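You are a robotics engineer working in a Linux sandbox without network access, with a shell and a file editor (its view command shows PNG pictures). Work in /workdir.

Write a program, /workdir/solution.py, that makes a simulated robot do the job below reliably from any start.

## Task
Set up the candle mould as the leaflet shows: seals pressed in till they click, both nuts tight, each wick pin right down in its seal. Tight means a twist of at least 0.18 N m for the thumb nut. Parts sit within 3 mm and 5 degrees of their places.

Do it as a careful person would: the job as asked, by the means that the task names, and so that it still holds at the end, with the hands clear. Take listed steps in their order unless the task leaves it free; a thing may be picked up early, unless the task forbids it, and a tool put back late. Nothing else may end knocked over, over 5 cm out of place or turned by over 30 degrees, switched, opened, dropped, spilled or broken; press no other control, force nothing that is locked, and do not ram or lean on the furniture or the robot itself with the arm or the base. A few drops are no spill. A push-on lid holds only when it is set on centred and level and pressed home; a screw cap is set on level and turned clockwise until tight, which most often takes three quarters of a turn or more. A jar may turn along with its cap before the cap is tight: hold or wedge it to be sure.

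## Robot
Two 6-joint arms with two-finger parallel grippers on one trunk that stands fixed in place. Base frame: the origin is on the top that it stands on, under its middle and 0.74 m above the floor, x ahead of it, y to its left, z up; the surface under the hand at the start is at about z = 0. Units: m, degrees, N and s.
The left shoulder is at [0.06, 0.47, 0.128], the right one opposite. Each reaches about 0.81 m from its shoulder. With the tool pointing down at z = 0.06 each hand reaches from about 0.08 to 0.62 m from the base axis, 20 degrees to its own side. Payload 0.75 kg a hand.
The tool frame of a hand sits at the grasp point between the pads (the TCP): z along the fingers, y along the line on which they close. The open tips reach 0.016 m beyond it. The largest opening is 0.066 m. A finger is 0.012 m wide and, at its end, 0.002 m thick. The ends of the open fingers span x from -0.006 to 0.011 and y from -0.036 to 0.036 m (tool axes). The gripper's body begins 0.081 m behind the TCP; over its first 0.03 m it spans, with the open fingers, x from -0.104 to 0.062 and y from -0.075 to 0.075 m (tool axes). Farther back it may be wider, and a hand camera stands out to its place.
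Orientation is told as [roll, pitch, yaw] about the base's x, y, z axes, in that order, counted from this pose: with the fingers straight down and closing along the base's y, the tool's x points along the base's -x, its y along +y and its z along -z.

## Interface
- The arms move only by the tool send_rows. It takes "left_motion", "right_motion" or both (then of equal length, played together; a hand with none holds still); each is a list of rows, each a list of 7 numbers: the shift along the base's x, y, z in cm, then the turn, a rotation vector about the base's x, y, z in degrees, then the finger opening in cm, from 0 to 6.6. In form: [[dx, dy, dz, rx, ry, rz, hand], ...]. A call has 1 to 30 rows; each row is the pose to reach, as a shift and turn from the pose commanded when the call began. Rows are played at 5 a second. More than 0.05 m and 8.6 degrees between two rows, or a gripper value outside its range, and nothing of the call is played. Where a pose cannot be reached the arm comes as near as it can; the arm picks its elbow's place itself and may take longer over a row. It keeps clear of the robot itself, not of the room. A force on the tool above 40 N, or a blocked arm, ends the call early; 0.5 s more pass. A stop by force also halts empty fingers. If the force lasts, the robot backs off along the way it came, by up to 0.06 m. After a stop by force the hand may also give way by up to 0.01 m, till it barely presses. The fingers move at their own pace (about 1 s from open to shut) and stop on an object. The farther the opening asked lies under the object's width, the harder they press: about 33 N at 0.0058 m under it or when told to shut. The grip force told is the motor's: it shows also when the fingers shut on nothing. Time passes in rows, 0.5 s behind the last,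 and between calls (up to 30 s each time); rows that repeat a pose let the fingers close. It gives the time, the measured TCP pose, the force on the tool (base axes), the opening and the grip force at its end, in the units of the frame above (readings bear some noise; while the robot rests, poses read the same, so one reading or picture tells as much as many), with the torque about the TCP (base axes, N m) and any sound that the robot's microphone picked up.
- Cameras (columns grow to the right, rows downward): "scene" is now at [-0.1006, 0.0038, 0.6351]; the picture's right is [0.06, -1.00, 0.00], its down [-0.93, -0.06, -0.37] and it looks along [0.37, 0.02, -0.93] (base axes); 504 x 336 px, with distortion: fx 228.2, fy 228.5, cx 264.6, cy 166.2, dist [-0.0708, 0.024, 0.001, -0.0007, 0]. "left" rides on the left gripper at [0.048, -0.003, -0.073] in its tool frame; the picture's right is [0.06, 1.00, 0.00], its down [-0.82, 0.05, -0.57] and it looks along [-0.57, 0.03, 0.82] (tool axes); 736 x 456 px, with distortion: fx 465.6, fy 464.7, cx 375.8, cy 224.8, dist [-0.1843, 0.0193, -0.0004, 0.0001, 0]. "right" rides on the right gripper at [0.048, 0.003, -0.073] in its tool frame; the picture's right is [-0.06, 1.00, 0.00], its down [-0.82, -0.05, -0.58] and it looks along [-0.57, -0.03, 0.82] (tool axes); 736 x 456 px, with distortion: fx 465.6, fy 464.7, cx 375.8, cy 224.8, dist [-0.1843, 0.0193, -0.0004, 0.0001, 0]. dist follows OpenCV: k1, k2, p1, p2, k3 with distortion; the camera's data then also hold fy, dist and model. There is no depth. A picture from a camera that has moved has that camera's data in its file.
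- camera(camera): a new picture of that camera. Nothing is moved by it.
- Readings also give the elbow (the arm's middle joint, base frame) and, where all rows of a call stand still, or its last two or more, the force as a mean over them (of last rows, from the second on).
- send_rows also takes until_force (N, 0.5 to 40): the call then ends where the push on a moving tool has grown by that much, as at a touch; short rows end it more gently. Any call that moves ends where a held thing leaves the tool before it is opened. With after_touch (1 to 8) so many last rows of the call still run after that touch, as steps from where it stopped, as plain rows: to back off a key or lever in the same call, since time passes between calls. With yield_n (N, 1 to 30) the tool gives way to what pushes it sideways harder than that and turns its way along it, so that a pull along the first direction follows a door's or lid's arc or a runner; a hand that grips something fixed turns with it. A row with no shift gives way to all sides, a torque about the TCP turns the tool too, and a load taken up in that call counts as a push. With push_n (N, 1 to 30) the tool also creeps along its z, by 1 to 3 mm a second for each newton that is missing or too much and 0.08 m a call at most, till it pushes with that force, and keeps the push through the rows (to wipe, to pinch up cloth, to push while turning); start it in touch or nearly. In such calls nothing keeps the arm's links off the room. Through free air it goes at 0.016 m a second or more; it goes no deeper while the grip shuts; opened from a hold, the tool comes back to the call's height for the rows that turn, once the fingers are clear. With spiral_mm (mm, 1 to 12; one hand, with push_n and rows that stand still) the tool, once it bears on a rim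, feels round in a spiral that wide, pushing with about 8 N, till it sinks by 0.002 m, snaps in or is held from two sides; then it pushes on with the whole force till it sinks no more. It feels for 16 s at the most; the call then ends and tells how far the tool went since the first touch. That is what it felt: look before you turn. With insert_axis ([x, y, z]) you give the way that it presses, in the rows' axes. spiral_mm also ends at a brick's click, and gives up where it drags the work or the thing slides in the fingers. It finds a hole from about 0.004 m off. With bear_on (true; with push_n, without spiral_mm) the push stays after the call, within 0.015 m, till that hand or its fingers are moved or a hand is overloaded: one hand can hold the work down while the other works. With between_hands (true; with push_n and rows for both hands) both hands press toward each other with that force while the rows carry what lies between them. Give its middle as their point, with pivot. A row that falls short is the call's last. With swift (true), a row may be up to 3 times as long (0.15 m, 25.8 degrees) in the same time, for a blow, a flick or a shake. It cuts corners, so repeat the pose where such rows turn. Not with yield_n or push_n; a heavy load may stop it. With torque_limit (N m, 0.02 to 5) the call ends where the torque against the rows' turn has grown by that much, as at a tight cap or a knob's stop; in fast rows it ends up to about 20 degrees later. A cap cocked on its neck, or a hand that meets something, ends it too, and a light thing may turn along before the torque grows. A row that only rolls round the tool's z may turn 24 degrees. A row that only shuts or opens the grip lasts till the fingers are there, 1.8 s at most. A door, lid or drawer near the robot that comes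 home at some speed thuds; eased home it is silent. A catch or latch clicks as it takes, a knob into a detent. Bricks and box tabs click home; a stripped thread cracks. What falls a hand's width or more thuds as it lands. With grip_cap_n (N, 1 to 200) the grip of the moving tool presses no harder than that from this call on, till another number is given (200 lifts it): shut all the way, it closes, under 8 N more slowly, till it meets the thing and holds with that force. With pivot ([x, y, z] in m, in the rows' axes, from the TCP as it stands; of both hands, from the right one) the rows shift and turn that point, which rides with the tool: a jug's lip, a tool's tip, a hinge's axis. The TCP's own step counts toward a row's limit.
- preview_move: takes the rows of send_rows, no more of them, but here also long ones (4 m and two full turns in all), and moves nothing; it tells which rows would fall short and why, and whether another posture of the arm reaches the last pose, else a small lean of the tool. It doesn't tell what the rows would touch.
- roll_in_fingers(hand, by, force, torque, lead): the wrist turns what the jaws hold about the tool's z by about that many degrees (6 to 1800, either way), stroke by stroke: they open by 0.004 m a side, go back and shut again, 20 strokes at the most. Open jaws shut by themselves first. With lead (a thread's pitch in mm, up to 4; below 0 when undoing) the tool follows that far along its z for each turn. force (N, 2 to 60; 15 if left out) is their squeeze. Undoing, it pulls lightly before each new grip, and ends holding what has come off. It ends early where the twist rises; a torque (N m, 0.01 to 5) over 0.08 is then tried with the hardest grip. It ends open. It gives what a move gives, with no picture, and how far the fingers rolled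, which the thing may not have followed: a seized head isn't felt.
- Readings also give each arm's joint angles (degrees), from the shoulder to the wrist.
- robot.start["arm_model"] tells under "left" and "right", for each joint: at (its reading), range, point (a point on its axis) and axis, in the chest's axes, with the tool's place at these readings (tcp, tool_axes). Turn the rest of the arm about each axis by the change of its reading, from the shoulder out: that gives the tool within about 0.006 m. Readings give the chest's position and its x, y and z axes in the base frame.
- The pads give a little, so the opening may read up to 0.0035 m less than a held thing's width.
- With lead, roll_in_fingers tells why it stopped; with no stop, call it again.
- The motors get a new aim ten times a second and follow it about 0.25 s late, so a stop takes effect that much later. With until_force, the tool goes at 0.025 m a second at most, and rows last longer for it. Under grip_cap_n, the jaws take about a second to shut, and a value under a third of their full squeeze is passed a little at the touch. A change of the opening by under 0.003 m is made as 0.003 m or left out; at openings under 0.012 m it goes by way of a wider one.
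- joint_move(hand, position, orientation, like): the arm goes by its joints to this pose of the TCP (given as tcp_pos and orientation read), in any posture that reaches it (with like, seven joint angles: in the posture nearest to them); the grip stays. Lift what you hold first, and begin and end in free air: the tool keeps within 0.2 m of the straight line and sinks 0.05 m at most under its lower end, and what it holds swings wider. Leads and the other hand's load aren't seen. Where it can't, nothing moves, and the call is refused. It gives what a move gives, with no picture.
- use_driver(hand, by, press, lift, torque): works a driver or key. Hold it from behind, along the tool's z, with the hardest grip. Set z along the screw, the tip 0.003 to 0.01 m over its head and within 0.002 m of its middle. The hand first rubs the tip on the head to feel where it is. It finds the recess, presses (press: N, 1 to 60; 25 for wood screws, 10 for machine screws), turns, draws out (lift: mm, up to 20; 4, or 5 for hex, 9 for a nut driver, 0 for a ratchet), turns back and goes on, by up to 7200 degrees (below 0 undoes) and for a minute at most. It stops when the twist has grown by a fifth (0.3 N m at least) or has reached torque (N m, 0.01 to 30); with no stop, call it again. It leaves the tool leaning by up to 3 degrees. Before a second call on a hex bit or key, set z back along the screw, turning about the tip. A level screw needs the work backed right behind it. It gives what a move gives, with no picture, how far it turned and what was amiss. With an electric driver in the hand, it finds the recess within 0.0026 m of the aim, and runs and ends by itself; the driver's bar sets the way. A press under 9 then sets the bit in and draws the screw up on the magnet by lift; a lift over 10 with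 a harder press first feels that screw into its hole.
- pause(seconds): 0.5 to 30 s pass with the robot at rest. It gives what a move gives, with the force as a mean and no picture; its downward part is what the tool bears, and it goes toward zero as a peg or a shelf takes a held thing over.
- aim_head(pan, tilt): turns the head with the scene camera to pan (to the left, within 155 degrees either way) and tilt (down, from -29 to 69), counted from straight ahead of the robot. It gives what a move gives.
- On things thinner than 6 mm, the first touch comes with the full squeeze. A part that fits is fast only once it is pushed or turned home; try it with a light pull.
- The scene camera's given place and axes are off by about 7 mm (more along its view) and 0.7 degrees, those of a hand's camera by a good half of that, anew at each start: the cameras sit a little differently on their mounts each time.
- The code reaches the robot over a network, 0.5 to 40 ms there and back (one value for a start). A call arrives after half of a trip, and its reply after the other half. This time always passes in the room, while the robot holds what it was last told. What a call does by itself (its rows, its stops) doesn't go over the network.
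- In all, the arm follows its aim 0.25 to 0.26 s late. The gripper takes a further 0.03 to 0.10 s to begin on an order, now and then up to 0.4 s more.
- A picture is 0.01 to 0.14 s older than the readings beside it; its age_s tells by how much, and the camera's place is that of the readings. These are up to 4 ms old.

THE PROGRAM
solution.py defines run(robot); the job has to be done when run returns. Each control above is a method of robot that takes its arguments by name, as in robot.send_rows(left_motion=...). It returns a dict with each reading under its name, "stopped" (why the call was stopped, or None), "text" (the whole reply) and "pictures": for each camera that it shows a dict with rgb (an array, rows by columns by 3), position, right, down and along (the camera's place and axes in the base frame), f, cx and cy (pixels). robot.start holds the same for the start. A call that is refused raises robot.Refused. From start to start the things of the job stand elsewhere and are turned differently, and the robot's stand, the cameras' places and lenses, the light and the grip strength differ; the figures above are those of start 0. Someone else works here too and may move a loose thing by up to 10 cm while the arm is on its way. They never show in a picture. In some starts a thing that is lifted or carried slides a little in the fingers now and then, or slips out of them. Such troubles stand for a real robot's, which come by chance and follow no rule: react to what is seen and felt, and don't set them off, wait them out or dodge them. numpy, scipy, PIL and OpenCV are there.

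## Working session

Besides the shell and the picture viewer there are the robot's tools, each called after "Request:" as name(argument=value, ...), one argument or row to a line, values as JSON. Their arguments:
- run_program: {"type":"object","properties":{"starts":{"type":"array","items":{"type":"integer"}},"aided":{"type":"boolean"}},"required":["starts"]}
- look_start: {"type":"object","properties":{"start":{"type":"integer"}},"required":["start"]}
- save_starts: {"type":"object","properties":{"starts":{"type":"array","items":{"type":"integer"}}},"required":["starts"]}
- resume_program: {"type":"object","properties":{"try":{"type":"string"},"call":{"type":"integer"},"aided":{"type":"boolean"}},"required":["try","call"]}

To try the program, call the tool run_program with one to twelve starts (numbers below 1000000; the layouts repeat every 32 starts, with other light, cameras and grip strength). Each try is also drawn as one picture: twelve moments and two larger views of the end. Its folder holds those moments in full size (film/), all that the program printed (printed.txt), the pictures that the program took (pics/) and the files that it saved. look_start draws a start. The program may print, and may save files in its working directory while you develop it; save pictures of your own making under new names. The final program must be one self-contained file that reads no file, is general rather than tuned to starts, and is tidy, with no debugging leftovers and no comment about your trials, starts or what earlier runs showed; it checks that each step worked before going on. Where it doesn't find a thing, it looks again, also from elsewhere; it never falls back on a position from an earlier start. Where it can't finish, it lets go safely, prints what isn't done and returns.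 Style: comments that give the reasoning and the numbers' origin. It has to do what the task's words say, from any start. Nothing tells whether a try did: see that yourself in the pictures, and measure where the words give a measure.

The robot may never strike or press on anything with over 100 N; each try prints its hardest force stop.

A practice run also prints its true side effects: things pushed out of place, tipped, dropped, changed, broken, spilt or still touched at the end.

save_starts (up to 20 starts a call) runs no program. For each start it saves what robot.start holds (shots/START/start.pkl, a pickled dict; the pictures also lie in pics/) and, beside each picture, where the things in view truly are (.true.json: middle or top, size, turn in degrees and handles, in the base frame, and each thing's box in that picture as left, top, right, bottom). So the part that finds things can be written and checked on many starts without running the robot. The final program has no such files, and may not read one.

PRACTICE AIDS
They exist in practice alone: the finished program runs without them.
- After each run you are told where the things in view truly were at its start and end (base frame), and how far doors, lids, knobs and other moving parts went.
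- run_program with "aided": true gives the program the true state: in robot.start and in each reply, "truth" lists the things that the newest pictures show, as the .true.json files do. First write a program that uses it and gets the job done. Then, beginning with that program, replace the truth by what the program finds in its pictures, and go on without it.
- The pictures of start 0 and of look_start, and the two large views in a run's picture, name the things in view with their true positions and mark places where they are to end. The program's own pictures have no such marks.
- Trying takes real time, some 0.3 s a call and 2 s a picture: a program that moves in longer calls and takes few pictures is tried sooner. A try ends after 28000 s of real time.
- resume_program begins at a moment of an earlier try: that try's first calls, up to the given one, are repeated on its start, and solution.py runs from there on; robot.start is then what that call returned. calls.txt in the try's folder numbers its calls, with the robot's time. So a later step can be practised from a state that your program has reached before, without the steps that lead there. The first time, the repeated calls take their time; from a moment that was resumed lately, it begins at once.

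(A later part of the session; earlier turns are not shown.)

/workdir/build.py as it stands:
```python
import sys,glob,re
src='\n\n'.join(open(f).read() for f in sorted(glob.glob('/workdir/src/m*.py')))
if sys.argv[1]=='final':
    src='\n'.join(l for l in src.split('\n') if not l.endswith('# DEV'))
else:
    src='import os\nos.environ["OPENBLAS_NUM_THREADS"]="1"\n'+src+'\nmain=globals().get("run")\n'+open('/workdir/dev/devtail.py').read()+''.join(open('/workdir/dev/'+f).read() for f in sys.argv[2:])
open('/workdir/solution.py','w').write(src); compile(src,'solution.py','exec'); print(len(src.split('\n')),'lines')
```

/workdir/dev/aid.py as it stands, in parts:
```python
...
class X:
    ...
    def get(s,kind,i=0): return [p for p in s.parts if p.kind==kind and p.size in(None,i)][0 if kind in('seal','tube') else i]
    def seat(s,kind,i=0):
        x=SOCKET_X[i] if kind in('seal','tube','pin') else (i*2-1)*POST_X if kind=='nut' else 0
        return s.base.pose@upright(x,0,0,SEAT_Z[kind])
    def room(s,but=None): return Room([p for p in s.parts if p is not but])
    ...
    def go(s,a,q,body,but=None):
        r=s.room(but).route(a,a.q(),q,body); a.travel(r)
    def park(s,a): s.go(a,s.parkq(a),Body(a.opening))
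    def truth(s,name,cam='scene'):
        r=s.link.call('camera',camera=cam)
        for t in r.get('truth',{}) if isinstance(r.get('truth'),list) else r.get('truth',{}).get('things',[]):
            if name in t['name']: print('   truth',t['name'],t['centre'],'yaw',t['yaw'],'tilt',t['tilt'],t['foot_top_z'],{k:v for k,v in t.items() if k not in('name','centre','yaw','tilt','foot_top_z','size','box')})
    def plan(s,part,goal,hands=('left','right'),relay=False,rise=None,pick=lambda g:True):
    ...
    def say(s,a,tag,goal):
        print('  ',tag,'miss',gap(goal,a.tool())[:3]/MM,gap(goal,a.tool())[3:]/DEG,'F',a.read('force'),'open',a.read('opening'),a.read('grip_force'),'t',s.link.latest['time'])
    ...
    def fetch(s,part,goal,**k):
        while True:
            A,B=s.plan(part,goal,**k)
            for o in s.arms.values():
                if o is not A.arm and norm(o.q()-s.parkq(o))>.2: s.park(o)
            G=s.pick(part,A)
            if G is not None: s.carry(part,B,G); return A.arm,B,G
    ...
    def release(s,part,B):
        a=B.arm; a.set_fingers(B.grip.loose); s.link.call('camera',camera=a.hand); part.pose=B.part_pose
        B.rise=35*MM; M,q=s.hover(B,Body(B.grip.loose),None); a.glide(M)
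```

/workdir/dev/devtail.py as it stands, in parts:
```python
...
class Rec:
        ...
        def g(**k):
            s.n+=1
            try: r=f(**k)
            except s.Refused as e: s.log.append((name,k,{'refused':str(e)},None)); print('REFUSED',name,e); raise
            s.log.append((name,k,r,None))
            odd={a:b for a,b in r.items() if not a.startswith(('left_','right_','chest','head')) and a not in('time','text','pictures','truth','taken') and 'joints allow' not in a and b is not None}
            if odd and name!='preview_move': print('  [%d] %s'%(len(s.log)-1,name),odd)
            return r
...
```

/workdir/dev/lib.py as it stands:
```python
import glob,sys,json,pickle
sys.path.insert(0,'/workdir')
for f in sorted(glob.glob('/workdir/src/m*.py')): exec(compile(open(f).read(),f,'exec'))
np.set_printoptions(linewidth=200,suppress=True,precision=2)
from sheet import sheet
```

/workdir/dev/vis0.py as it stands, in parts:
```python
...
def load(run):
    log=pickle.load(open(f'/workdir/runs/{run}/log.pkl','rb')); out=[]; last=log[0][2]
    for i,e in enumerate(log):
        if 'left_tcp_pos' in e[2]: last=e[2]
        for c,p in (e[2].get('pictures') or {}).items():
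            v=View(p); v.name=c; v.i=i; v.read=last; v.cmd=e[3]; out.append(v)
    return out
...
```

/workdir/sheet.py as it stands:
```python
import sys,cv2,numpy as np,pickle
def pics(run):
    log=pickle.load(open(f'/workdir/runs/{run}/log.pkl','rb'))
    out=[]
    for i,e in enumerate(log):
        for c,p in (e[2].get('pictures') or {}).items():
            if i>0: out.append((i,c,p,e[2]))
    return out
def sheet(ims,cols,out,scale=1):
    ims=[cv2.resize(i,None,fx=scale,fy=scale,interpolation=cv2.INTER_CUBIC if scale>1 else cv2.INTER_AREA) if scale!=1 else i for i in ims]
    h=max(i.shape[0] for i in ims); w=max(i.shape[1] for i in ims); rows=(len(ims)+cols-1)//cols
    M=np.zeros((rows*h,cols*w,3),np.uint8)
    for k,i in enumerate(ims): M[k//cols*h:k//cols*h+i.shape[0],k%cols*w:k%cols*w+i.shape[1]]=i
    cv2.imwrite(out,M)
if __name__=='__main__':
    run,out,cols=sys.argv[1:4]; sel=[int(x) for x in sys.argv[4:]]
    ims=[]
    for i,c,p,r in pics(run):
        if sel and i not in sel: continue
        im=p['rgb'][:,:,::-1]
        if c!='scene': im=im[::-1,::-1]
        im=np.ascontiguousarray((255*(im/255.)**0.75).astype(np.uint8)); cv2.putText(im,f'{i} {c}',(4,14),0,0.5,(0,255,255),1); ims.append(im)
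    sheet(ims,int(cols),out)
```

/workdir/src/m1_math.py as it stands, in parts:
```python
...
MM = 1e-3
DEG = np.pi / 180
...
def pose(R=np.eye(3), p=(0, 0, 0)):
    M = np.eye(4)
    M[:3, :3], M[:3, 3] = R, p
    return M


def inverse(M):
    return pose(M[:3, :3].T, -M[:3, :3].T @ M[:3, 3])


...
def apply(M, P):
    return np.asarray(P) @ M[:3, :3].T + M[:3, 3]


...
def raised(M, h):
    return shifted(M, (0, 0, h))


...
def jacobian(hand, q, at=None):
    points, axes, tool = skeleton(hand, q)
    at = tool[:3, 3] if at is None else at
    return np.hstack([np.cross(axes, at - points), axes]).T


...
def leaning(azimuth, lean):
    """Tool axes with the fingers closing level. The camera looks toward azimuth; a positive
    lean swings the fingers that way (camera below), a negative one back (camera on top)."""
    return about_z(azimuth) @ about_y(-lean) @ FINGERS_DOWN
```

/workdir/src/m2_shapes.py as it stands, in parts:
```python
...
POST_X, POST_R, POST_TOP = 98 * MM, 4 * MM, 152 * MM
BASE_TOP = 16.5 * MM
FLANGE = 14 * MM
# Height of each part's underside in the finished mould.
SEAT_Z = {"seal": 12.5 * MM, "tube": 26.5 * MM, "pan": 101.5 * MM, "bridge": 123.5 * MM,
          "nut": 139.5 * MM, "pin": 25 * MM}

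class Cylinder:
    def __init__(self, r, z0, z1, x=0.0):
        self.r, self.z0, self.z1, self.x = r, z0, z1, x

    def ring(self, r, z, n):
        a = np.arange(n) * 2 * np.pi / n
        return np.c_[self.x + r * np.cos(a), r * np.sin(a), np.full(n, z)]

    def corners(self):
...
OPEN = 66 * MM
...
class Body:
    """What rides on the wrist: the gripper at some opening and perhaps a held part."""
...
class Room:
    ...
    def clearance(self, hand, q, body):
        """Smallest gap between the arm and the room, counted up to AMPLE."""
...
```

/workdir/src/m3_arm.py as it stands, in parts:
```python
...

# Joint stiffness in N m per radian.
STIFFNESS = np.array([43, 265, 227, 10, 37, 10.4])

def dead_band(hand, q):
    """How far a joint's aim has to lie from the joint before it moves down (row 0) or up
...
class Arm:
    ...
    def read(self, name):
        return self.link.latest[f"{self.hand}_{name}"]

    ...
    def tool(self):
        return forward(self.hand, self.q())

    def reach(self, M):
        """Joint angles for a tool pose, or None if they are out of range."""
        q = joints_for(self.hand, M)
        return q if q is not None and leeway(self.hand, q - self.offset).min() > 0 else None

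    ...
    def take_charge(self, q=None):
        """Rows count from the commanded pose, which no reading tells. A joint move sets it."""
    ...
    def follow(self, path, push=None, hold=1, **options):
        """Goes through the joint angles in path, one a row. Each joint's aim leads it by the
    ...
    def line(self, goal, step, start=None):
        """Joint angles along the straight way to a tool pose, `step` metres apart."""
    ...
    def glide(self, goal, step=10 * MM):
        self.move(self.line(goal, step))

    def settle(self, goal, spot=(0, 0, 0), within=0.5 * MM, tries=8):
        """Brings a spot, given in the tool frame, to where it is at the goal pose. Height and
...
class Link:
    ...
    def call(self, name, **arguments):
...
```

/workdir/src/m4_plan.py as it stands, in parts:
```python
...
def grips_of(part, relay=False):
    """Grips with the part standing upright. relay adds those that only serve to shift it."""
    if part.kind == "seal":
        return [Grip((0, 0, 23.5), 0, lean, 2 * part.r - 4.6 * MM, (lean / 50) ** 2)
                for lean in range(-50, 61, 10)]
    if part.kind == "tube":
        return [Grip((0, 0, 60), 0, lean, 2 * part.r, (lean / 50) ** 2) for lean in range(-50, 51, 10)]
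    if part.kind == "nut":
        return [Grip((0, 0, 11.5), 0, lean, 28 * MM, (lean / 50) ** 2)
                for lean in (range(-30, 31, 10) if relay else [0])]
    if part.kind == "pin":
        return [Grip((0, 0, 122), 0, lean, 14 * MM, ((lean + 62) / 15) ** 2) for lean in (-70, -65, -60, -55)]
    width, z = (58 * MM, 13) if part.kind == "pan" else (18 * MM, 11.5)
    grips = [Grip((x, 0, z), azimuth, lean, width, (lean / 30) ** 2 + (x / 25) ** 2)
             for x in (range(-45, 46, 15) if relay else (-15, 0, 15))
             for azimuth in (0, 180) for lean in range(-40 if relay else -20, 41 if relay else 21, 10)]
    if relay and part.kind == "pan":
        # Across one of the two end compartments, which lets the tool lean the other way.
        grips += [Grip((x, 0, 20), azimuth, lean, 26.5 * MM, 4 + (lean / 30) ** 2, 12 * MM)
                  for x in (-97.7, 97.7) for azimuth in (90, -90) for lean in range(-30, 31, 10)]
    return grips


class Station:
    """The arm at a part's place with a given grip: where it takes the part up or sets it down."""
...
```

```bash
cd /workdir; head -75 runs/013_start3/printed.txt | cut -c1-170
```

```text
plan small seal left lean -20 cost 0.8 [-50.  33.  83.  12.  81.  34.] [-69.  42.  64.  18.  83.  63.]
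   at grip miss [-0.42 -0.15 -0.15] [ 0.07 -0.08 -0.1 ] F [0.6, 2.0, -5.8] open 0.043 0.1 t 19.6
   shut miss [-0.02 -0.35  0.95] [-0.13 -0.17 -0.14] F [4.2, -6.2, 0.3] open 0.023 32.9 t 20.9
   lifted miss [-0.87  0.44 -1.15] [-0.03 -0.08 -0.1 ] F [0.9, -0.3, -7.1] open 0.023 33.0 t 22.7
   above miss [-0.28  1.14  9.28] [ 0.08 -0.06  0.2 ] F [-1.1, 0.5, -4.7] open 0.0262 33.3 t 39.2
   truth small seal [0.304, 0.027, 0.036] yaw -134.0 tilt 0 [0.022, 0.05] {}
   down miss [0.72 0.24 3.18] [-0.27 -0.22  0.26] F [-2.0, 4.9, 6.5] open 0.0262 33.1 t 41.0
   press 3 miss [0.92 0.24 3.18] [-0.38  0.2   0.53] F [-2.4, 9.1, 6.9] open 0.0262 32.8 t 42.1
   truth small seal [0.305, 0.026, 0.03] yaw -134.0 tilt 1 [0.016, 0.043] {}
   press 7 miss [1.13 0.14 3.08] [-0.82  1.14  1.23] F [1.0, 4.8, 13.7] open 0.0262 32.7 t 43.3
   truth small seal [0.305, 0.026, 0.03] yaw -133.0 tilt 1 [0.016, 0.043] {}
  [36] send_rows {'heard': 'snap'}
   press 12 miss [1.34 0.65 1.99] [-1.86  2.89  2.46] F [1.1, 3.9, 19.7] open 0.0262 33.0 t 44.5
   truth small seal [0.305, 0.026, 0.029] yaw -132.0 tilt 0 [0.015, 0.042] {}
   press 18 miss [1.97 0.66 1.3 ] [-3.63  5.35  4.56] F [8.1, -8.9, 28.7] open 0.0263 32.7 t 45.6
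   truth small seal [0.305, 0.026, 0.029] yaw -131.0 tilt 0 [0.015, 0.042] {}
   press 24 miss [2.59 0.96 1.01] [-5.28  7.81  6.79] F [3.4, 2.6, 32.5] open 0.0263 33.1 t 46.8
   truth small seal [0.305, 0.026, 0.029] yaw -130.0 tilt 0 [0.015, 0.042] {}
   eased miss [2.59 0.86 1.21] [-5.59  7.8   7.23] F [-0.4, 1.3, 3.1] open 0.0263 32.8 t 48.1
   truth small seal [0.305, 0.026, 0.029] yaw -130.0 tilt 0 [0.015, 0.042] {}
   truth mould base [0.305, -0.03, 0.076] yaw -90.0 tilt 0 [0.0, 0.152] {}
plan medium seal left lean 0 cost 0.0 [-18.  -9. 141.   0.  48.  -2.] [-64.  46.  53.   0.  81.  -4.]
   at grip miss [ 0.16 -0.15  0.06] [0.03 0.04 0.03] F [2.3, -1.3, -4.2] open 0.0513 0.1 t 64.9
   shut miss [-0.54  0.24  0.06] [0.32 0.25 0.13] F [3.8, 0.2, 0.4] open 0.0297 32.8 t 66.2
   lifted miss [-1.1  -0.47 -0.26] [-0.01 -0.05 -0.17] F [0.4, -0.7, -8.5] open 0.0297 33.2 t 68.0
   above miss [-0.05 -0.08  8.13] [0.14 0.18 0.  ] F [1.2, -1.1, -6.4] open 0.0337 32.2 t 82.2
   truth medium seal [0.305, -0.023, 0.035] yaw -40.0 tilt 1 [0.021, 0.048] {}
   down miss [ 0.05 -0.27  3.34] [-0.09 -0.04  0.  ] F [2.2, -4.4, 10.3] open 0.0337 32.9 t 84.0
   press 3 miss [ 0.05 -0.27  3.24] [-0.18 -0.08  0.1 ] F [6.3, -11.1, 12.9] open 0.0337 32.9 t 85.1
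   truth medium seal [0.305, -0.024, 0.03] yaw -40.0 tilt 1 [0.016, 0.043] {}
   press 7 miss [-0.05 -0.27  3.14] [-0.18 -0.08  0.2 ] F [5.0, -9.2, 14.7] open 0.0337 32.9 t 86.2
   truth medium seal [0.305, -0.023, 0.03] yaw -40.0 tilt 1 [0.016, 0.043] {}
   press 12 miss [-0.15 -0.17  3.04] [-0.14 -0.17  0.3 ] F [6.2, -9.1, 17.9] open 0.0337 33.3 t 87.4
   truth medium seal [0.305, -0.023, 0.03] yaw -39.0 tilt 1 [0.016, 0.043] {}
  [78] send_rows {'heard': 'snap'}
   press 18 miss [-0.05  0.23  1.94] [-0.05 -0.13  0.5 ] F [4.9, -10.0, 24.2] open 0.0337 32.8 t 88.5
   truth medium seal [0.305, -0.023, 0.029] yaw -39.0 tilt 0 [0.015, 0.042] {}
   press 24 miss [-0.05  0.43  1.44] [-0.18 -0.08  1.  ] F [2.1, -3.2, 26.9] open 0.0337 32.6 t 89.7
   truth medium seal [0.305, -0.023, 0.029] yaw -40.0 tilt 0 [0.015, 0.042] {}
   eased miss [-0.05  0.43  1.44] [-0.18 -0.08  1.1 ] F [-5.2, 13.1, -1.9] open 0.0336 33.1 t 91.1
   truth medium seal [0.305, -0.023, 0.029] yaw -40.0 tilt 0 [0.015, 0.042] {}
   truth mould base [0.305, -0.03, 0.076] yaw -90.0 tilt 0 [0.0, 0.152] {}
plan large seal left lean 20 cost 0.6 [-51.   6. 125. -23.  36.  59.] [-63.  43.  61. -10.  58.  31.]
   at grip miss [-0.36  0.05  0.01] [0.05 0.09 0.11] F [-1.3, 1.5, 4.4] open 0.0596 0.1 t 105.1
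   shut miss [0.44 0.06 0.11] [-0.18 -0.07  0.18] F [1.0, -0.7, 7.1] open 0.0375 30.1 t 106.4
   lifted miss [-0.29 -0.55 -1.18] [ 0.11 -0.01 -0.26] F [0.3, -0.3, -8.1] open 0.0375 29.6 t 108.2
   above miss [-0.06  0.1   8.79] [ 0.31  0.15 -0.17] F [-0.5, -1.8, 4.2] open 0.0419 32.9 t 114.8
   truth large seal [0.305, -0.08, 0.035] yaw 142.0 tilt 0 [0.021, 0.049] {}
   down miss [0.54 0.31 4.6 ] [-0.1   0.09  0.16] F [3.2, -3.3, 12.7] open 0.0419 32.9 t 116.6
   press 3 miss [0.34 1.31 4.1 ] [0.1  0.07 0.06] F [-1.6, 1.0, 5.9] open 0.0419 32.8 t 117.7
   truth large seal [0.305, -0.079, 0.03] yaw 142.0 tilt 2 [0.015, 0.045] {}
   press 7 miss [-0.17  1.21  4.  ] [ 0.35 -0.52 -0.34] F [1.5, -7.7, 7.8] open 0.0419 33.2 t 118.9
   truth large seal [0.305, -0.079, 0.03] yaw 141.0 tilt 2 [0.015, 0.045] {}
   press 12 miss [-0.98  1.2   3.6 ] [ 0.86 -1.42 -0.84] F [3.1, -11.1, 11.4] open 0.0419 32.4 t 120.0
   truth large seal [0.304, -0.079, 0.03] yaw 141.0 tilt 3 [0.015, 0.045] {}
   press 18 miss [-1.5   1.29  3.5 ] [ 1.44 -2.54 -1.19] F [1.3, -8.7, 16.7] open 0.0419 32.7 t 121.2
   truth large seal [0.304, -0.079, 0.03] yaw 140.0 tilt 3 [0.015, 0.045] {}
   press 24 miss [-2.02  1.58  3.5 ] [ 2.19 -3.78 -1.53] F [2.1, -9.3, 22.9] open 0.0419 32.3 t 122.3
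   truth large seal [0.304, -0.079, 0.03] yaw 139.0 tilt 4 [0.015, 0.046] {}
   eased miss [-1.82  1.48  3.9 ] [ 2.29 -3.79 -1.43] F [-1.3, 1.6, 2.7] open 0.0419 33.0 t 123.7
   truth large seal [0.305, -0.08, 0.03] yaw 136.0 tilt 0 [0.016, 0.043] {}
   truth mould base [0.305, -0.03, 0.076] yaw -90.0 tilt 0 [0.0, 0.152] {}
plan small tube left lean -10 cost 0.1 [-73.  43.  55.  -8.  88. -54.] [-63.  41.  53.   5.  95.  27.]
   at grip miss [-0.07  0.46 -0.3 ] [-0.09 -0.1   0.12] F [2.2, -5.1, 2.9] open 0.0479 0.1 t 135.1
   shut miss [-0.57  0.96 -1.7 ] [0.07 0.05 0.  ] F [-4.8, 17.8, -0.1] open 0.0306 32.9 t 136.4
   lifted miss [-1.78  0.62 -2.6 ] [0.11 0.14 0.11] F [0.0, -1.4, -6.4] open 0.0306 32.9 t 138.2
   above miss [-0.28  0.49 18.26] [-0.36 -0.19 -0.05] F [-6.6, 14.0, -2.8] open 0.0306 32.8 t 147.9
   truth small mould tube [0.305, 0.026, 0.082] yaw -31.0 tilt 0 [0.045, 0.12] {}
   down miss [0.11 0.8  4.76] [-0.16 -0.1   0.17] F [-1.3, 3.7, 7.9] open 0.0306 33.1 t 150.6
   press 3 miss [0.11 0.7  4.66] [-0.26 -0.1   0.17] F [6.5, -12.6, 13.8] open 0.0306 32.6 t 151.8
   truth small mould tube [0.305, 0.026, 0.069] yaw -30.0 tilt 0 [0.031, 0.106] {}
   press 7 miss [0.31 0.7  4.66] [-0.56 -0.07  0.27] F [-1.9, 6.4, 10.2] open 0.0306 32.9 t 152.9
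   truth small mould tube [0.305, 0.026, 0.069] yaw -30.0 tilt 0 [0.031, 0.106] {}
   press 12 miss [0.21 0.9  4.57] [-1.05  0.07  0.49] F [1.1, -0.5, 17.6] open 0.0306 32.6 t 154.1
   truth small mould tube [0.305, 0.026, 0.069] yaw -30.0 tilt 0 [0.031, 0.106] {}
```

```bash
cd /workdir; python3 - <<'E'
import pickle
log=pickle.load(open('runs/013_start3/log.pkl','rb'))
print([(i,e[1].get('camera','')[0]) for i,e in enumerate(log) if e[0]=='camera'][:75])
E
cd dev; cat > kfit.py <<'E'
from lib import *
log=pickle.load(open('/workdir/runs/013_start3/log.pkl','rb'))
for n in pickle.load(open('/workdir/runs/013_start3/notes.pkl','rb')):
    if n[1]=='follow' and not n[-1]:
        i,_,h,before,path,heading,q,lag,learnt,_=n; r=log[i][2]
        t=-jacobian(h,q).T@np.r_[r[h+'_force'],r[h+'_torque']]
        print(i,'lag',(lag-dead_band(h,q).mean(0))/DEG,'tau',t,'moved',(q-before)/DEG,r[h+'_force'])
E
python3 kfit.py | head -24
```

```text
[(5, 'l'), (15, 'l'), (17, 'l'), (20, 'l'), (30, 'l'), (33, 'l'), (35, 'l'), (37, 'l'), (39, 'l'), (41, 'l'), (44, 'l'), (46, 'l'), (47, 's'), (50, 'l'), (56, 'l'), (58, 'l'), (61, 'l'), (70, 'l'), (73, 'l'), (75, 'l'), (77, 'l'), (79, 'l'), (81, 'l'), (84, 'l'), (86, 'l'), (87, 's'), (89, 'l'), (95, 'l'), (97, 'l'), (100, 'l'), (102, 'l'), (105, 'l'), (107, 'l'), (109, 'l'), (111, 'l'), (113, 'l'), (116, 'l'), (118, 'l'), (119, 's'), (121, 'l'), (125, 'l'), (127, 'l'), (130, 'l'), (136, 'l'), (139, 'l'), (141, 'l'), (143, 'l'), (146, 'l'), (148, 'l'), (149, 's'), (151, 'l'), (160, 'l'), (162, 'l'), (165, 'l'), (175, 'l'), (178, 'l'), (180, 'l'), (182, 'l'), (185, 'l'), (187, 'l'), (188, 's'), (190, 'l'), (196, 'l'), (198, 'l'), (201, 'l'), (211, 'l'), (214, 'l'), (216, 'l'), (218, 'l'), (221, 'l'), (223, 'l'), (224, 's')]
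32 lag [-0.19  1.1   0.52 -0.71 -0.36 -0.11] tau [-1.03  2.75 -0.67 -0.71 -2.04 -0.05] moved [ 0.19  0.09 -0.25 -0.46  0.19  0.1 ] [-2.4, 9.1, 6.9]
34 lag [-0.61  1.54  0.91 -1.41 -0.57 -0.18] tau [-1.53  6.38  2.3  -1.61 -1.45 -0.09] moved [ 0.42  0.1  -0.38 -1.08  0.21  0.06] [1.0, 4.8, 13.7]
36 lag [-1.08  2.29  0.85 -1.89 -0.35 -0.24] tau [-1.35  9.57  4.21 -1.9  -1.35 -0.06] moved [ 0.82 -0.11  0.02 -2.06 -0.24  0.07] [1.1, 3.9, 19.7]
38 lag [-1.49  3.02  1.32 -2.11 -0.43 -0.  ] tau [-1.41 15.18 10.4  -2.5   1.18 -0.06] moved [ 1.23 -0.18 -0.05 -3.05 -0.39 -0.2 ] [8.1, -8.9, 28.7]
40 lag [-1.5   3.66  1.72 -2.45 -0.76  0.26] tau [-2.08 16.56  8.56 -2.37 -0.88  0.02] moved [ 1.25 -0.16 -0.04 -3.04 -0.23 -0.27] [3.4, 2.6, 32.5]
42 lag [-0.32  1.01 -0.13  0.03  0.21  0.4 ] tau [-0.14  1.96  0.96  0.07  0.16  0.05] moved [ 0.06 -0.15  0.19 -0.16 -0.25 -0.41] [-0.4, 1.3, 3.1]
72 lag [-0.17  1.18  0.36  0.12 -0.05  0.03] tau [-0.39  7.65  6.46  0.03  2.06 -0.  ] moved [ 0.   -0.09  0.19 -0.   -0.2  -0.1 ] [6.3, -11.1, 12.9]
74 lag [-0.16  1.57  0.81  0.09 -0.03  0.08] tau [-0.2   8.6   6.57  0.1   1.74 -0.01] moved [-0.01 -0.01  0.03 -0.   -0.03 -0.11] [5.0, -9.2, 14.7]
76 lag [-0.12  2.19  1.14 -0.06  0.01  0.13] tau [-0.81 10.62  7.84 -0.17  2.04 -0.02] moved [-0.04 -0.03  0.08  0.1  -0.05 -0.16] [6.2, -9.1, 17.9]
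78 lag [-0.15  2.82  1.57 -0.18  0.06  0.14] tau [ 0.05 13.99  9.63 -0.07  1.94 -0.01] moved [ 0.03  0.06  0.1  -0.   -0.06 -0.17] [4.9, -10.0, 24.2]
80 lag [-0.2   3.71  1.79 -0.11  0.32  0.41] tau [-0.29 14.9   8.64 -0.15  0.49  0.04] moved [ 0.05 -0.12  0.32 -0.1  -0.3  -0.44] [2.1, -3.2, 26.9]
82 lag [-0.18  0.72  0.33 -0.07  0.31  0.07] tau [-0.62 -1.68 -3.53 -0.18 -2.3  -0.03] moved [ 0.   0.  -0.  -0.   0.  -0.1] [-5.2, 13.1, -1.9]
104 lag [ 0.06  1.19  0.61  0.55  0.67 -0.03] tau [0.54 3.82 2.07 0.43 0.43 0.05] moved [ 0.   -0.07  0.19  0.09  0.07  0.08] [-1.6, 1.0, 5.9]
106 lag [ 0.29  1.66  1.13  0.67  1.14 -0.05] tau [0.96 5.67 5.11 0.82 2.27 0.09] moved [-0.23 -0.03  0.02  0.65 -0.03  0.02] [1.5, -7.7, 7.8]
108 lag [0.56 2.28 1.62 0.92 1.51 0.11] tau [0.94 8.03 7.27 0.91 3.12 0.08] moved [-0.38  0.   -0.03  1.12  0.06 -0.16] [3.1, -11.1, 11.4]
110 lag [0.62 3.11 2.13 1.25 2.11 0.5 ] tau [ 1.3  11.22  8.63  1.2   3.12  0.15] moved [-0.44 -0.05  0.    1.43  0.02 -0.46] [1.3, -8.7, 16.7]
112 lag [0.68 3.86 2.74 1.29 2.51 0.66] tau [ 0.95 14.9  10.95  1.28  3.59  0.26] moved [-0.51 -0.02 -0.08  1.68  0.18 -0.62] [2.1, -9.3, 22.9]
114 lag [0.19 0.66 0.76 0.   0.23 0.22] tau [ 0.28  1.67  0.64  0.21 -0.01  0.05] moved [-0.02  0.07 -0.23  0.11  0.23 -0.17] [-1.3, 1.6, 2.7]
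138 lag [ 0.1   1.1   0.21 -0.33 -0.04  0.02] tau [ 0.13  6.9   6.27 -0.28  1.84  0.02] moved [ 0.01 -0.06  0.11 -0.05 -0.14  0.01] [6.5, -12.6, 13.8]
140 lag [ 0.02  1.7   0.24 -0.58  0.02  0.05] tau [-0.69  5.21  1.52 -0.56 -1.39  0.01] moved [ 0.08 -0.21  0.35 -0.16 -0.39 -0.04] [-1.9, 6.4, 10.2]
142 lag [-0.12  2.43  0.24 -0.79  0.07  0.15] tau [-0.35  8.93  4.92 -0.64 -0.36  0.01] moved [ 0.14 -0.4   0.69 -0.36 -0.65 -0.1 ] [1.1, -0.5, 17.6]
144 lag [-0.19  0.82 -0.07  0.08  0.26  0.09] tau [-0.06  2.91  2.57  0.06  0.7   0.01] moved [ 0.07 -0.11  0.18 -0.18 -0.19  0.06] [2.6, -4.7, 5.8]
177 lag [-0.15  1.27  0.27  0.43  0.5   0.02] tau [-0.38  5.23  3.75  0.19  1.11  0.02] moved [ 0.03 -0.05  0.11 -0.01 -0.05  0.03] [1.5, -1.6, 8.6]
179 lag [-0.08  1.84  0.41  0.52  0.71 -0.05] tau [0.32 8.73 8.32 0.65 3.03 0.07] moved [-0.07 -0.15  0.29  0.26 -0.08  0.07] [6.1, -13.6, 15.8]
```

```bash
cd /workdir; python3 sheet.py 013_start3 v/a.png 3 15 17 20 33 41 46 56 58 61 73 86 113 121 127 139; python3 -c "
import cv2
im=cv2.imread('/workdir/v/a.png'); cv2.imwrite('/workdir/v/a.png',cv2.resize(im,None,fx=.7,fy=.7,interpolation=cv2.INTER_AREA))"
```

```text
(no output)
```

View /workdir/v/a.png

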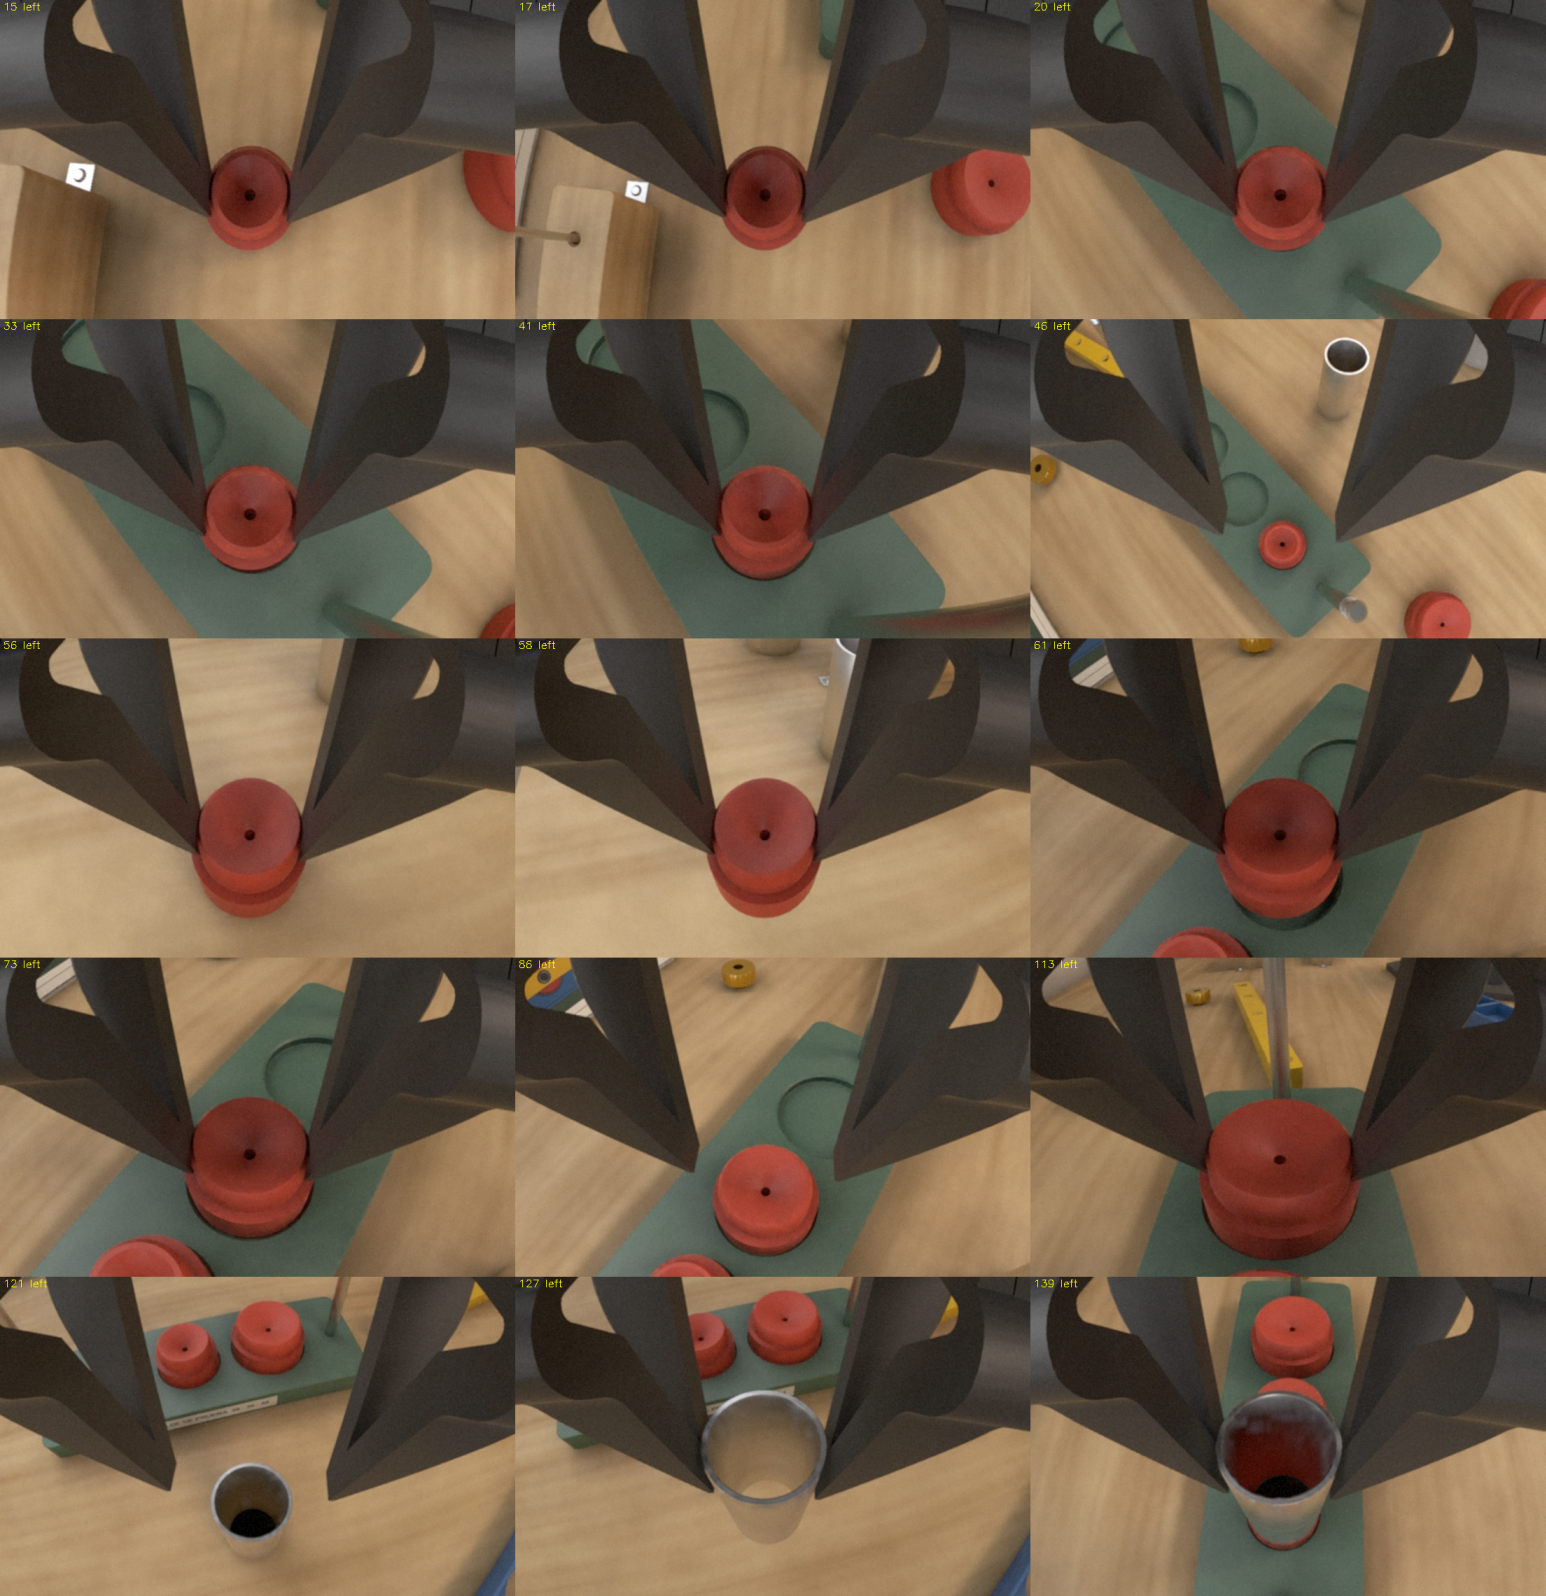

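```bash
cd /workdir; sed -n '84,90p' runs/013_start3/calls.txt | cut -c1-150; python3 - <<'E'
s=open('src/m3_arm.py').read()
s=s.replace('''# Joint stiffness in N m per radian.
STIFFNESS = np.array([43, 265, 227, 10, 37, 10.4])''','''# Joint stiffness in N m per radian, from the torque read against the lag while pressing.
STIFFNESS = np.array([80, 240, 240, 60, 80, 25])''')
open('src/m3_arm.py','w').write(s)
s=open('src/m2_shapes.py').read()
a=s.index('SEAT_Z'); b=s.index('class Cylinder')
s=s[:a]+'''SEAT_Z = {"seal": 15 * MM, "tube": 31 * MM, "pan": 104 * MM, "bridge": 126 * MM,
          "nut": 142 * MM, "pin": 31 * MM}


'''+s[b:]
s=s.replace('FLANGE = 14 * MM','FLANGE = 15 * MM')
open('src/m2_shapes.py','w').write(s)
s=open('src/m4_plan.py').read()
s=s.replace("(0, 0, 23.5)","(0, 0, 24.5)")
open('src/m4_plan.py','w').write(s)
E
cat > dev/x4.py <<'E'
def main(robot):
    if 'left_tcp_pos' not in robot.start: robot.start=robot.pause(seconds=.5)
    x=X(robot)
    for i in(0,1): x.get('seal',i).pose=x.seat('seal',i)
    for a in x.arms.values(): a.opening=a.read('opening')
    x.arms['right'].take_charge(); x.arms['left'].take_charge()
    for kind,entry,ids in(('seal',4*MM,[2]),('tube',12*MM,[0,1,2])):
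      for i in ids:
        part=x.get(kind,i); a,B,G=x.fetch(part,x.seat(kind,i)); tip=apply(inverse(G),(0,0,0))
        M=raised(B.tool,entry+4*MM); a.glide(M,4*MM); a.settle(M,tip); x.say(a,'above',B.tool)
        a.follow(a.line(raised(B.tool,MM),2*MM)); x.say(a,'down',B.tool); q=a.q()
        for F in (10,15,20,25,30) if kind=='seal' else [5]:
            t=jacobian(a.hand,q)[:3].T@[0,0,-F]; a.follow([q]*2,[t]*2); x.say(a,'press %d'%F,B.tool)
            if 'heard' in x.link.latest: break
        q=a.q(); a.follow([q]*3,[t*.6,t*.3,t*0]); x.say(a,'eased',B.tool)
        x.release(part,B); x.truth(part.name.replace('tube','mould tube'),a.hand)
    for kind in('pan','bridge'):
        part=x.get(kind); a,B,G=x.fetch(part,x.seat(kind)); tip=apply(inverse(G),(0,0,0))
        M=raised(B.tool,POST_TOP-SEAT_Z[kind]+4*MM); a.glide(M,4*MM); a.settle(M,tip,.4*MM); x.say(a,'above',M); x.truth(kind,a.hand); x.truth(kind)
        x.go(x.arms['left'],x.arms['left'].reach(pose(leaning(-75*DEG,75*DEG),(0.27,.22,.11))),Body(OPEN)); x.link.call('camera',camera='left')
        for z in np.arange(POST_TOP-4*MM,SEAT_Z[kind]-5*MM,-8*MM):
            M=raised(B.tool,z-SEAT_Z[kind]); a.follow(a.line(M,2*MM)); x.say(a,'z %.0f'%(z/MM),M)
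        x.truth(kind,a.hand); x.release(part,B); x.truth(kind,a.hand); x.truth('base'); x.link.call('camera',camera='left')
    x.park(a)
E
python3 build.py dev aid.py x4.py
```

```text
84 92.2 s camera
85 93.8 s send_rows
86 93.8 s camera
87 93.8 s camera
88 100.2 s send_rows
89 100.2 s camera
90 101.8 s send_rows
803 lines
```

Request:
resume_program(
  try="runs/013_start3",
  call=85,
  aided=true,
)

```text
start 3: the program ran to its end; ended at 255 s after 128 calls; force stops 0; side effects: mould pan is still touched; picture: runs/014_start3/film.png
truly, at the start (base frame, m): small mould tube middle [0.186, -0.037, 0.038], turned 42.0 degrees; medium mould tube middle [0.362, 0.322, 0.038], turned -71.0 degrees; large mould tube middle [0.504, 0.338, 0.038], turned -180.0 degrees; pouring pan middle [0.093, -0.201, 0.011], turned -63.0 degrees; wick bridge middle [0.332, -0.279, 0.008], turned -75.0 degrees; wick pin middle [0.436, 0.284, 0.072], turned -90.0 degrees; wick pin middle [0.436, 0.24, 0.072], turned -90.0 degrees; wick pin middle [0.436, 0.194, 0.072], turned -90.0 degrees; small seal middle [0.366, 0.173, 0.014], turned -88.0 degrees; medium seal middle [0.278, 0.397, 0.014], turned 4.0 degrees; large seal middle [0.257, 0.154, 0.014], turned 137.0 degrees; thumb nut middle [0.432, -0.175, 0.008], turned 72.0 degrees; thumb nut middle [0.407, -0.365, 0.008], turned -162.0 degrees; mould base middle [0.305, -0.03, 0.076], turned -90.0 degrees; mould leaflet middle [0.604, 0.032, 0.133], turned -89.0 degrees
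truly, at the end (base frame, m): small mould tube middle [0.305, 0.026, 0.069], turned -36.0 degrees; medium mould tube middle [0.305, -0.023, 0.069], turned -128.0 degrees; large mould tube middle [0.305, -0.08, 0.069], turned 165.0 degrees; pouring pan middle [0.305, -0.033, 0.167], turned -90.0 degrees; wick bridge middle [0.332, -0.279, 0.008], turned -75.0 degrees; wick pin middle [0.436, 0.284, 0.072], turned -90.0 degrees; wick pin middle [0.436, 0.24, 0.072], turned -90.0 degrees; wick pin middle [0.436, 0.194, 0.072], turned -90.0 degrees; small seal middle [0.305, 0.026, 0.029], turned -130.0 degrees; medium seal middle [0.305, -0.023, 0.029], turned -40.0 degrees; large seal middle [0.305, -0.08, 0.029], turned 150.0 degrees; thumb nut middle [0.432, -0.175, 0.008], turned 72.0 degrees; thumb nut middle [0.407, -0.365, 0.008], turned -162.0 degrees; mould base middle [0.305, -0.03, 0.076], turned -90.0 degrees; mould leaflet middle [0.604, 0.032, 0.133], turned -89.0 degrees
miss [ 0.13 -1.68  0.27] [ 0.16  0.29 -0.05] F [-7.3, 13.6, 6.1] open 0.0386 31.7 t 186.3
   eased miss [ 0.13 -1.68  0.27] [ 0.26  0.28 -0.05] F [-2.2, 3.1, 6.0] open 0.0386 32.4 t 187.7
   truth medium mould tube [0.305, -0.023, 0.069] yaw -128.0 tilt 0 [0.031, 0.106] {}
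plan large tube left lean 20 cost 0.2 [ -9.  20.  97. -21.  56.  72.] [-64.  40.  56.  -8.  66.  24.]
   at grip miss [-0.2   0.28 -0.11] [-0.09 -0.13 -0.01] F [-0.7, 0.5, 3.4] open 0.0636 0.1 t 206.8
   shut miss [-0.4   0.18 -0.31] [-0.02 -0.02  0.26] F [-0.1, 0.4, 3.8] open 0.0469 32.7 t 208.1
   lifted miss [ 1.54 -0.69  1.4 ] [-0.13 -0.04  0.05] F [0.0, -0.7, -7.8] open 0.0469 33.1 t 209.9
   above miss [-0.48  0.11 15.23] [ 0.13 -0.07 -0.09] F [-9.9, 18.7, -3.5] open 0.0469 32.9 t 223.0
   down miss [-0.27  1.73  0.03] [ 0.13  0.02 -0.22] F [3.3, -7.3, 4.9] open 0.0469 32.6 t 225.3
   press 5 miss [-0.27  1.73 -0.07] [-0.07 -0.07 -0.09] F [9.9, -18.8, 12.6] open 0.0469 33.2 t 226.4
   eased miss [-0.37  1.73 -0.06] [-0.17 -0.17 -0.06] F [-0.5, 2.0, 2.0] open 0.0469 32.8 t 227.7
   truth large mould tube [0.305, -0.08, 0.069] yaw 165.0 tilt 0 [0.031, 0.106] {}
plan pan right lean 20 cost 2.5 [ 70. -10. 148.  29.  31. -71.] [ 55.  17.  89.  13.  58. -40.]
   at grip miss [-0.32  0.11 -0.26] [-0.36  0.28  0.35] F [-1.8, -1.2, -7.5] open 0.066 0.1 t 243.7
   shut miss [ 0.44  1.04 -0.04] [-0.14  0.08  0.25] F [2.3, 3.0, -0.6] open 0.0578 33.2 t 244.8
   lifted miss [-0.47 -2.38 -3.45] [-0.57 -0.03  0.03] F [-0.7, 2.7, -11.6] open 0.0578 32.9 t 246.6
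   above miss [ 0.08 -0.21 -0.38] [-0.36  0.09  0.14] F [-1.4, -1.6, -9.3] open 0.0578 33.0 t 255.3
   truth pouring pan [0.305, -0.033, 0.167] yaw -90.0 tilt 1 [0.155, 0.179] {}
   truth pouring pan [0.305, -0.033, 0.167] yaw -90.0 tilt 1 [0.155, 0.179] {}
Traceback (most recent call last):
  File "solution.py", line 695, in run
    try: main(rec)
         ~~~~^^^^^
  File "solution.py", line 798, in main
    x.go(x.arms['left'],x.arms['left'].reach(pose(leaning(-75*DEG,75*DEG),(0.27,.22,.11))),Body(OPEN)); x.link.call('camera',camera='left')
    ~~~~^^^^^^^^^^^^^^^^^^^^^^^^^^^^^^^^^^^^^^^^^^^^^^^^^^^^^^^^^^^^^^^^^^^^^^^^^^^^^^^^^^^^^^^^^^^^^^
  File "solution.py", line 725, in go
    r=s.room(but).route(a,a.q(),q,body); a.travel(r)
  File "solution.py", line 373, in route
    for roll in (q[5], (start[5] + goal[5]) / 2):
                                   ~~~~^^^
TypeError: 'NoneType' object is not subscriptable
real 286 cpu 12 calls 129
```

```bash
cd /workdir; head -12 runs/014_start3/printed.txt | cut -c1-150; tail -3 runs/014_start3/calls.txt; cat >> dev/aid.py <<'E'
    def watch(s,a,pt,az,dist=.17):
        for lean in(55,50,45,40,30):
            R=leaning(az*DEG,lean*DEG); M=pose(R,np.array(pt)-R@(np.array([.048,0,-.073])+dist*np.array([-.574,0,.819]))); q=a.reach(M)
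            if q is not None and s.room().clearance(a.hand,q,Body(OPEN))>.015: a.opening=OPEN; s.go(a,q,Body(OPEN)); return
        print('no watch')
E
cat > dev/x5.py <<'E'
def main(robot):
    if 'left_tcp_pos' not in robot.start: robot.start=robot.pause(seconds=.5)
    x=X(robot)
    for i in(0,1,2):
        for k in('seal','tube'): x.get(k,i).pose=x.seat(k,i)
    for a in x.arms.values(): a.opening=a.read('opening')
    a=x.arms['right']; a.opening=0; L=x.arms['left']; L.take_charge(); a.take_charge()
    x.get('pan').pose=raised(x.seat('pan'),.05); x.watch(L,(.305,.068,.14),-40,.24)
    for kind in('pan','bridge'):
        part=x.get(kind)
        if kind=='pan':
            B=Station(a,[g for g in grips_of(part) if g.lean==20][0],x.seat('pan'),.06,0)
            A,B=x.plan(part,x.seat('pan'),hands=['right'],pick=lambda g:g.lean==20) if 0 else (None,B)
            B.tool=pose(leaning(90*DEG,20*DEG),np.array([.3049,0,0])+np.array([0,a.tool()[1,3]+.003,a.tool()[2,3]-(155-104)*MM])); tip=(0,0,.02)
        else:
            a,B,G=x.fetch(part,x.seat(kind),hands=['right']); tip=apply(inverse(G),(0,0,0)); x.watch(L,(.305,.068,.14),-40,.24)
        M=raised(B.tool,POST_TOP-SEAT_Z[kind]+4*MM); a.glide(M,4*MM); a.settle(M,tip,.4*MM); x.say(a,'above',M); x.truth(kind,a.hand)
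        x.link.call('camera',camera='left')
        for z in np.arange(POST_TOP-4*MM,SEAT_Z[kind]-5*MM,-8*MM):
            M=raised(B.tool,z-SEAT_Z[kind]); a.follow(a.line(M,2*MM)); x.say(a,'z %.0f'%(z/MM),M)
        x.truth(kind,a.hand); x.release(part,B); x.truth(kind,a.hand); x.truth('base'); x.link.call('camera',camera='left')
    x.park(a)
E
python3 build.py dev aid.py x5.py
```

```text
plan large seal left lean 20 cost 0.2 [-51.   6. 125. -23.  36.  59.] [-64.  42.  63.  -6.  57.  18.]
   at grip miss [ 0.34 -0.05 -0.09] [ 0.12 -0.12 -0.22] F [-0.6, 1.6, -5.7] open 0.0596 0.1 t 109.2
   shut miss [ 0.84 -0.45  0.41] [ 0.01 -0.19 -0.19] F [-1.4, 0.8, 0.2] open 0.0375 29.2 t 110.5
   lifted miss [-0.09 -0.15 -1.48] [ 0.12  0.09 -0.19] F [-0.1, -0.5, -9.1] open 0.0375 29.3 t 112.3
   above miss [ 0.01 -0.11  8.03] [-0.41 -0.29 -0.12] F [1.9, -3.1, 3.5] open 0.0418 33.5 t 120.3
   down miss [-0.19 -1.01  3.23] [-0.43 -0.01 -0.02] F [0.2, -0.8, 3.7] open 0.0418 32.8 t 121.8
   press 10 miss [ 0.52 -0.51  0.83] [-0.04  0.12  0.14] F [0.6, -1.4, 15.6] open 0.0418 32.6 t 122.9
   press 15 miss [ 0.31 -0.51  0.63] [-0.04  0.03  0.08] F [1.2, 1.4, 21.2] open 0.0418 33.2 t 124.0
  [24] send_rows {'heard': 'snap'}
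   press 20 miss [ 0.42 -0.11 -0.67] [-0.06  0.31  0.28] F [6.8, -13.5, 28.0] open 0.0417 33.0 t 125.2
   eased miss [ 0.42 -0.21 -0.67] [-0.06  0.31  0.38] F [0.0, -1.3, 3.9] open 0.0417 33.2 t 126.5
   truth large seal [0.305, -0.08, 0.029] yaw 150.0 tilt 0 [0.015, 0.042] {}
211 255.3 s send_rows
212 255.3 s camera
213 255.3 s camera
806 lines
```

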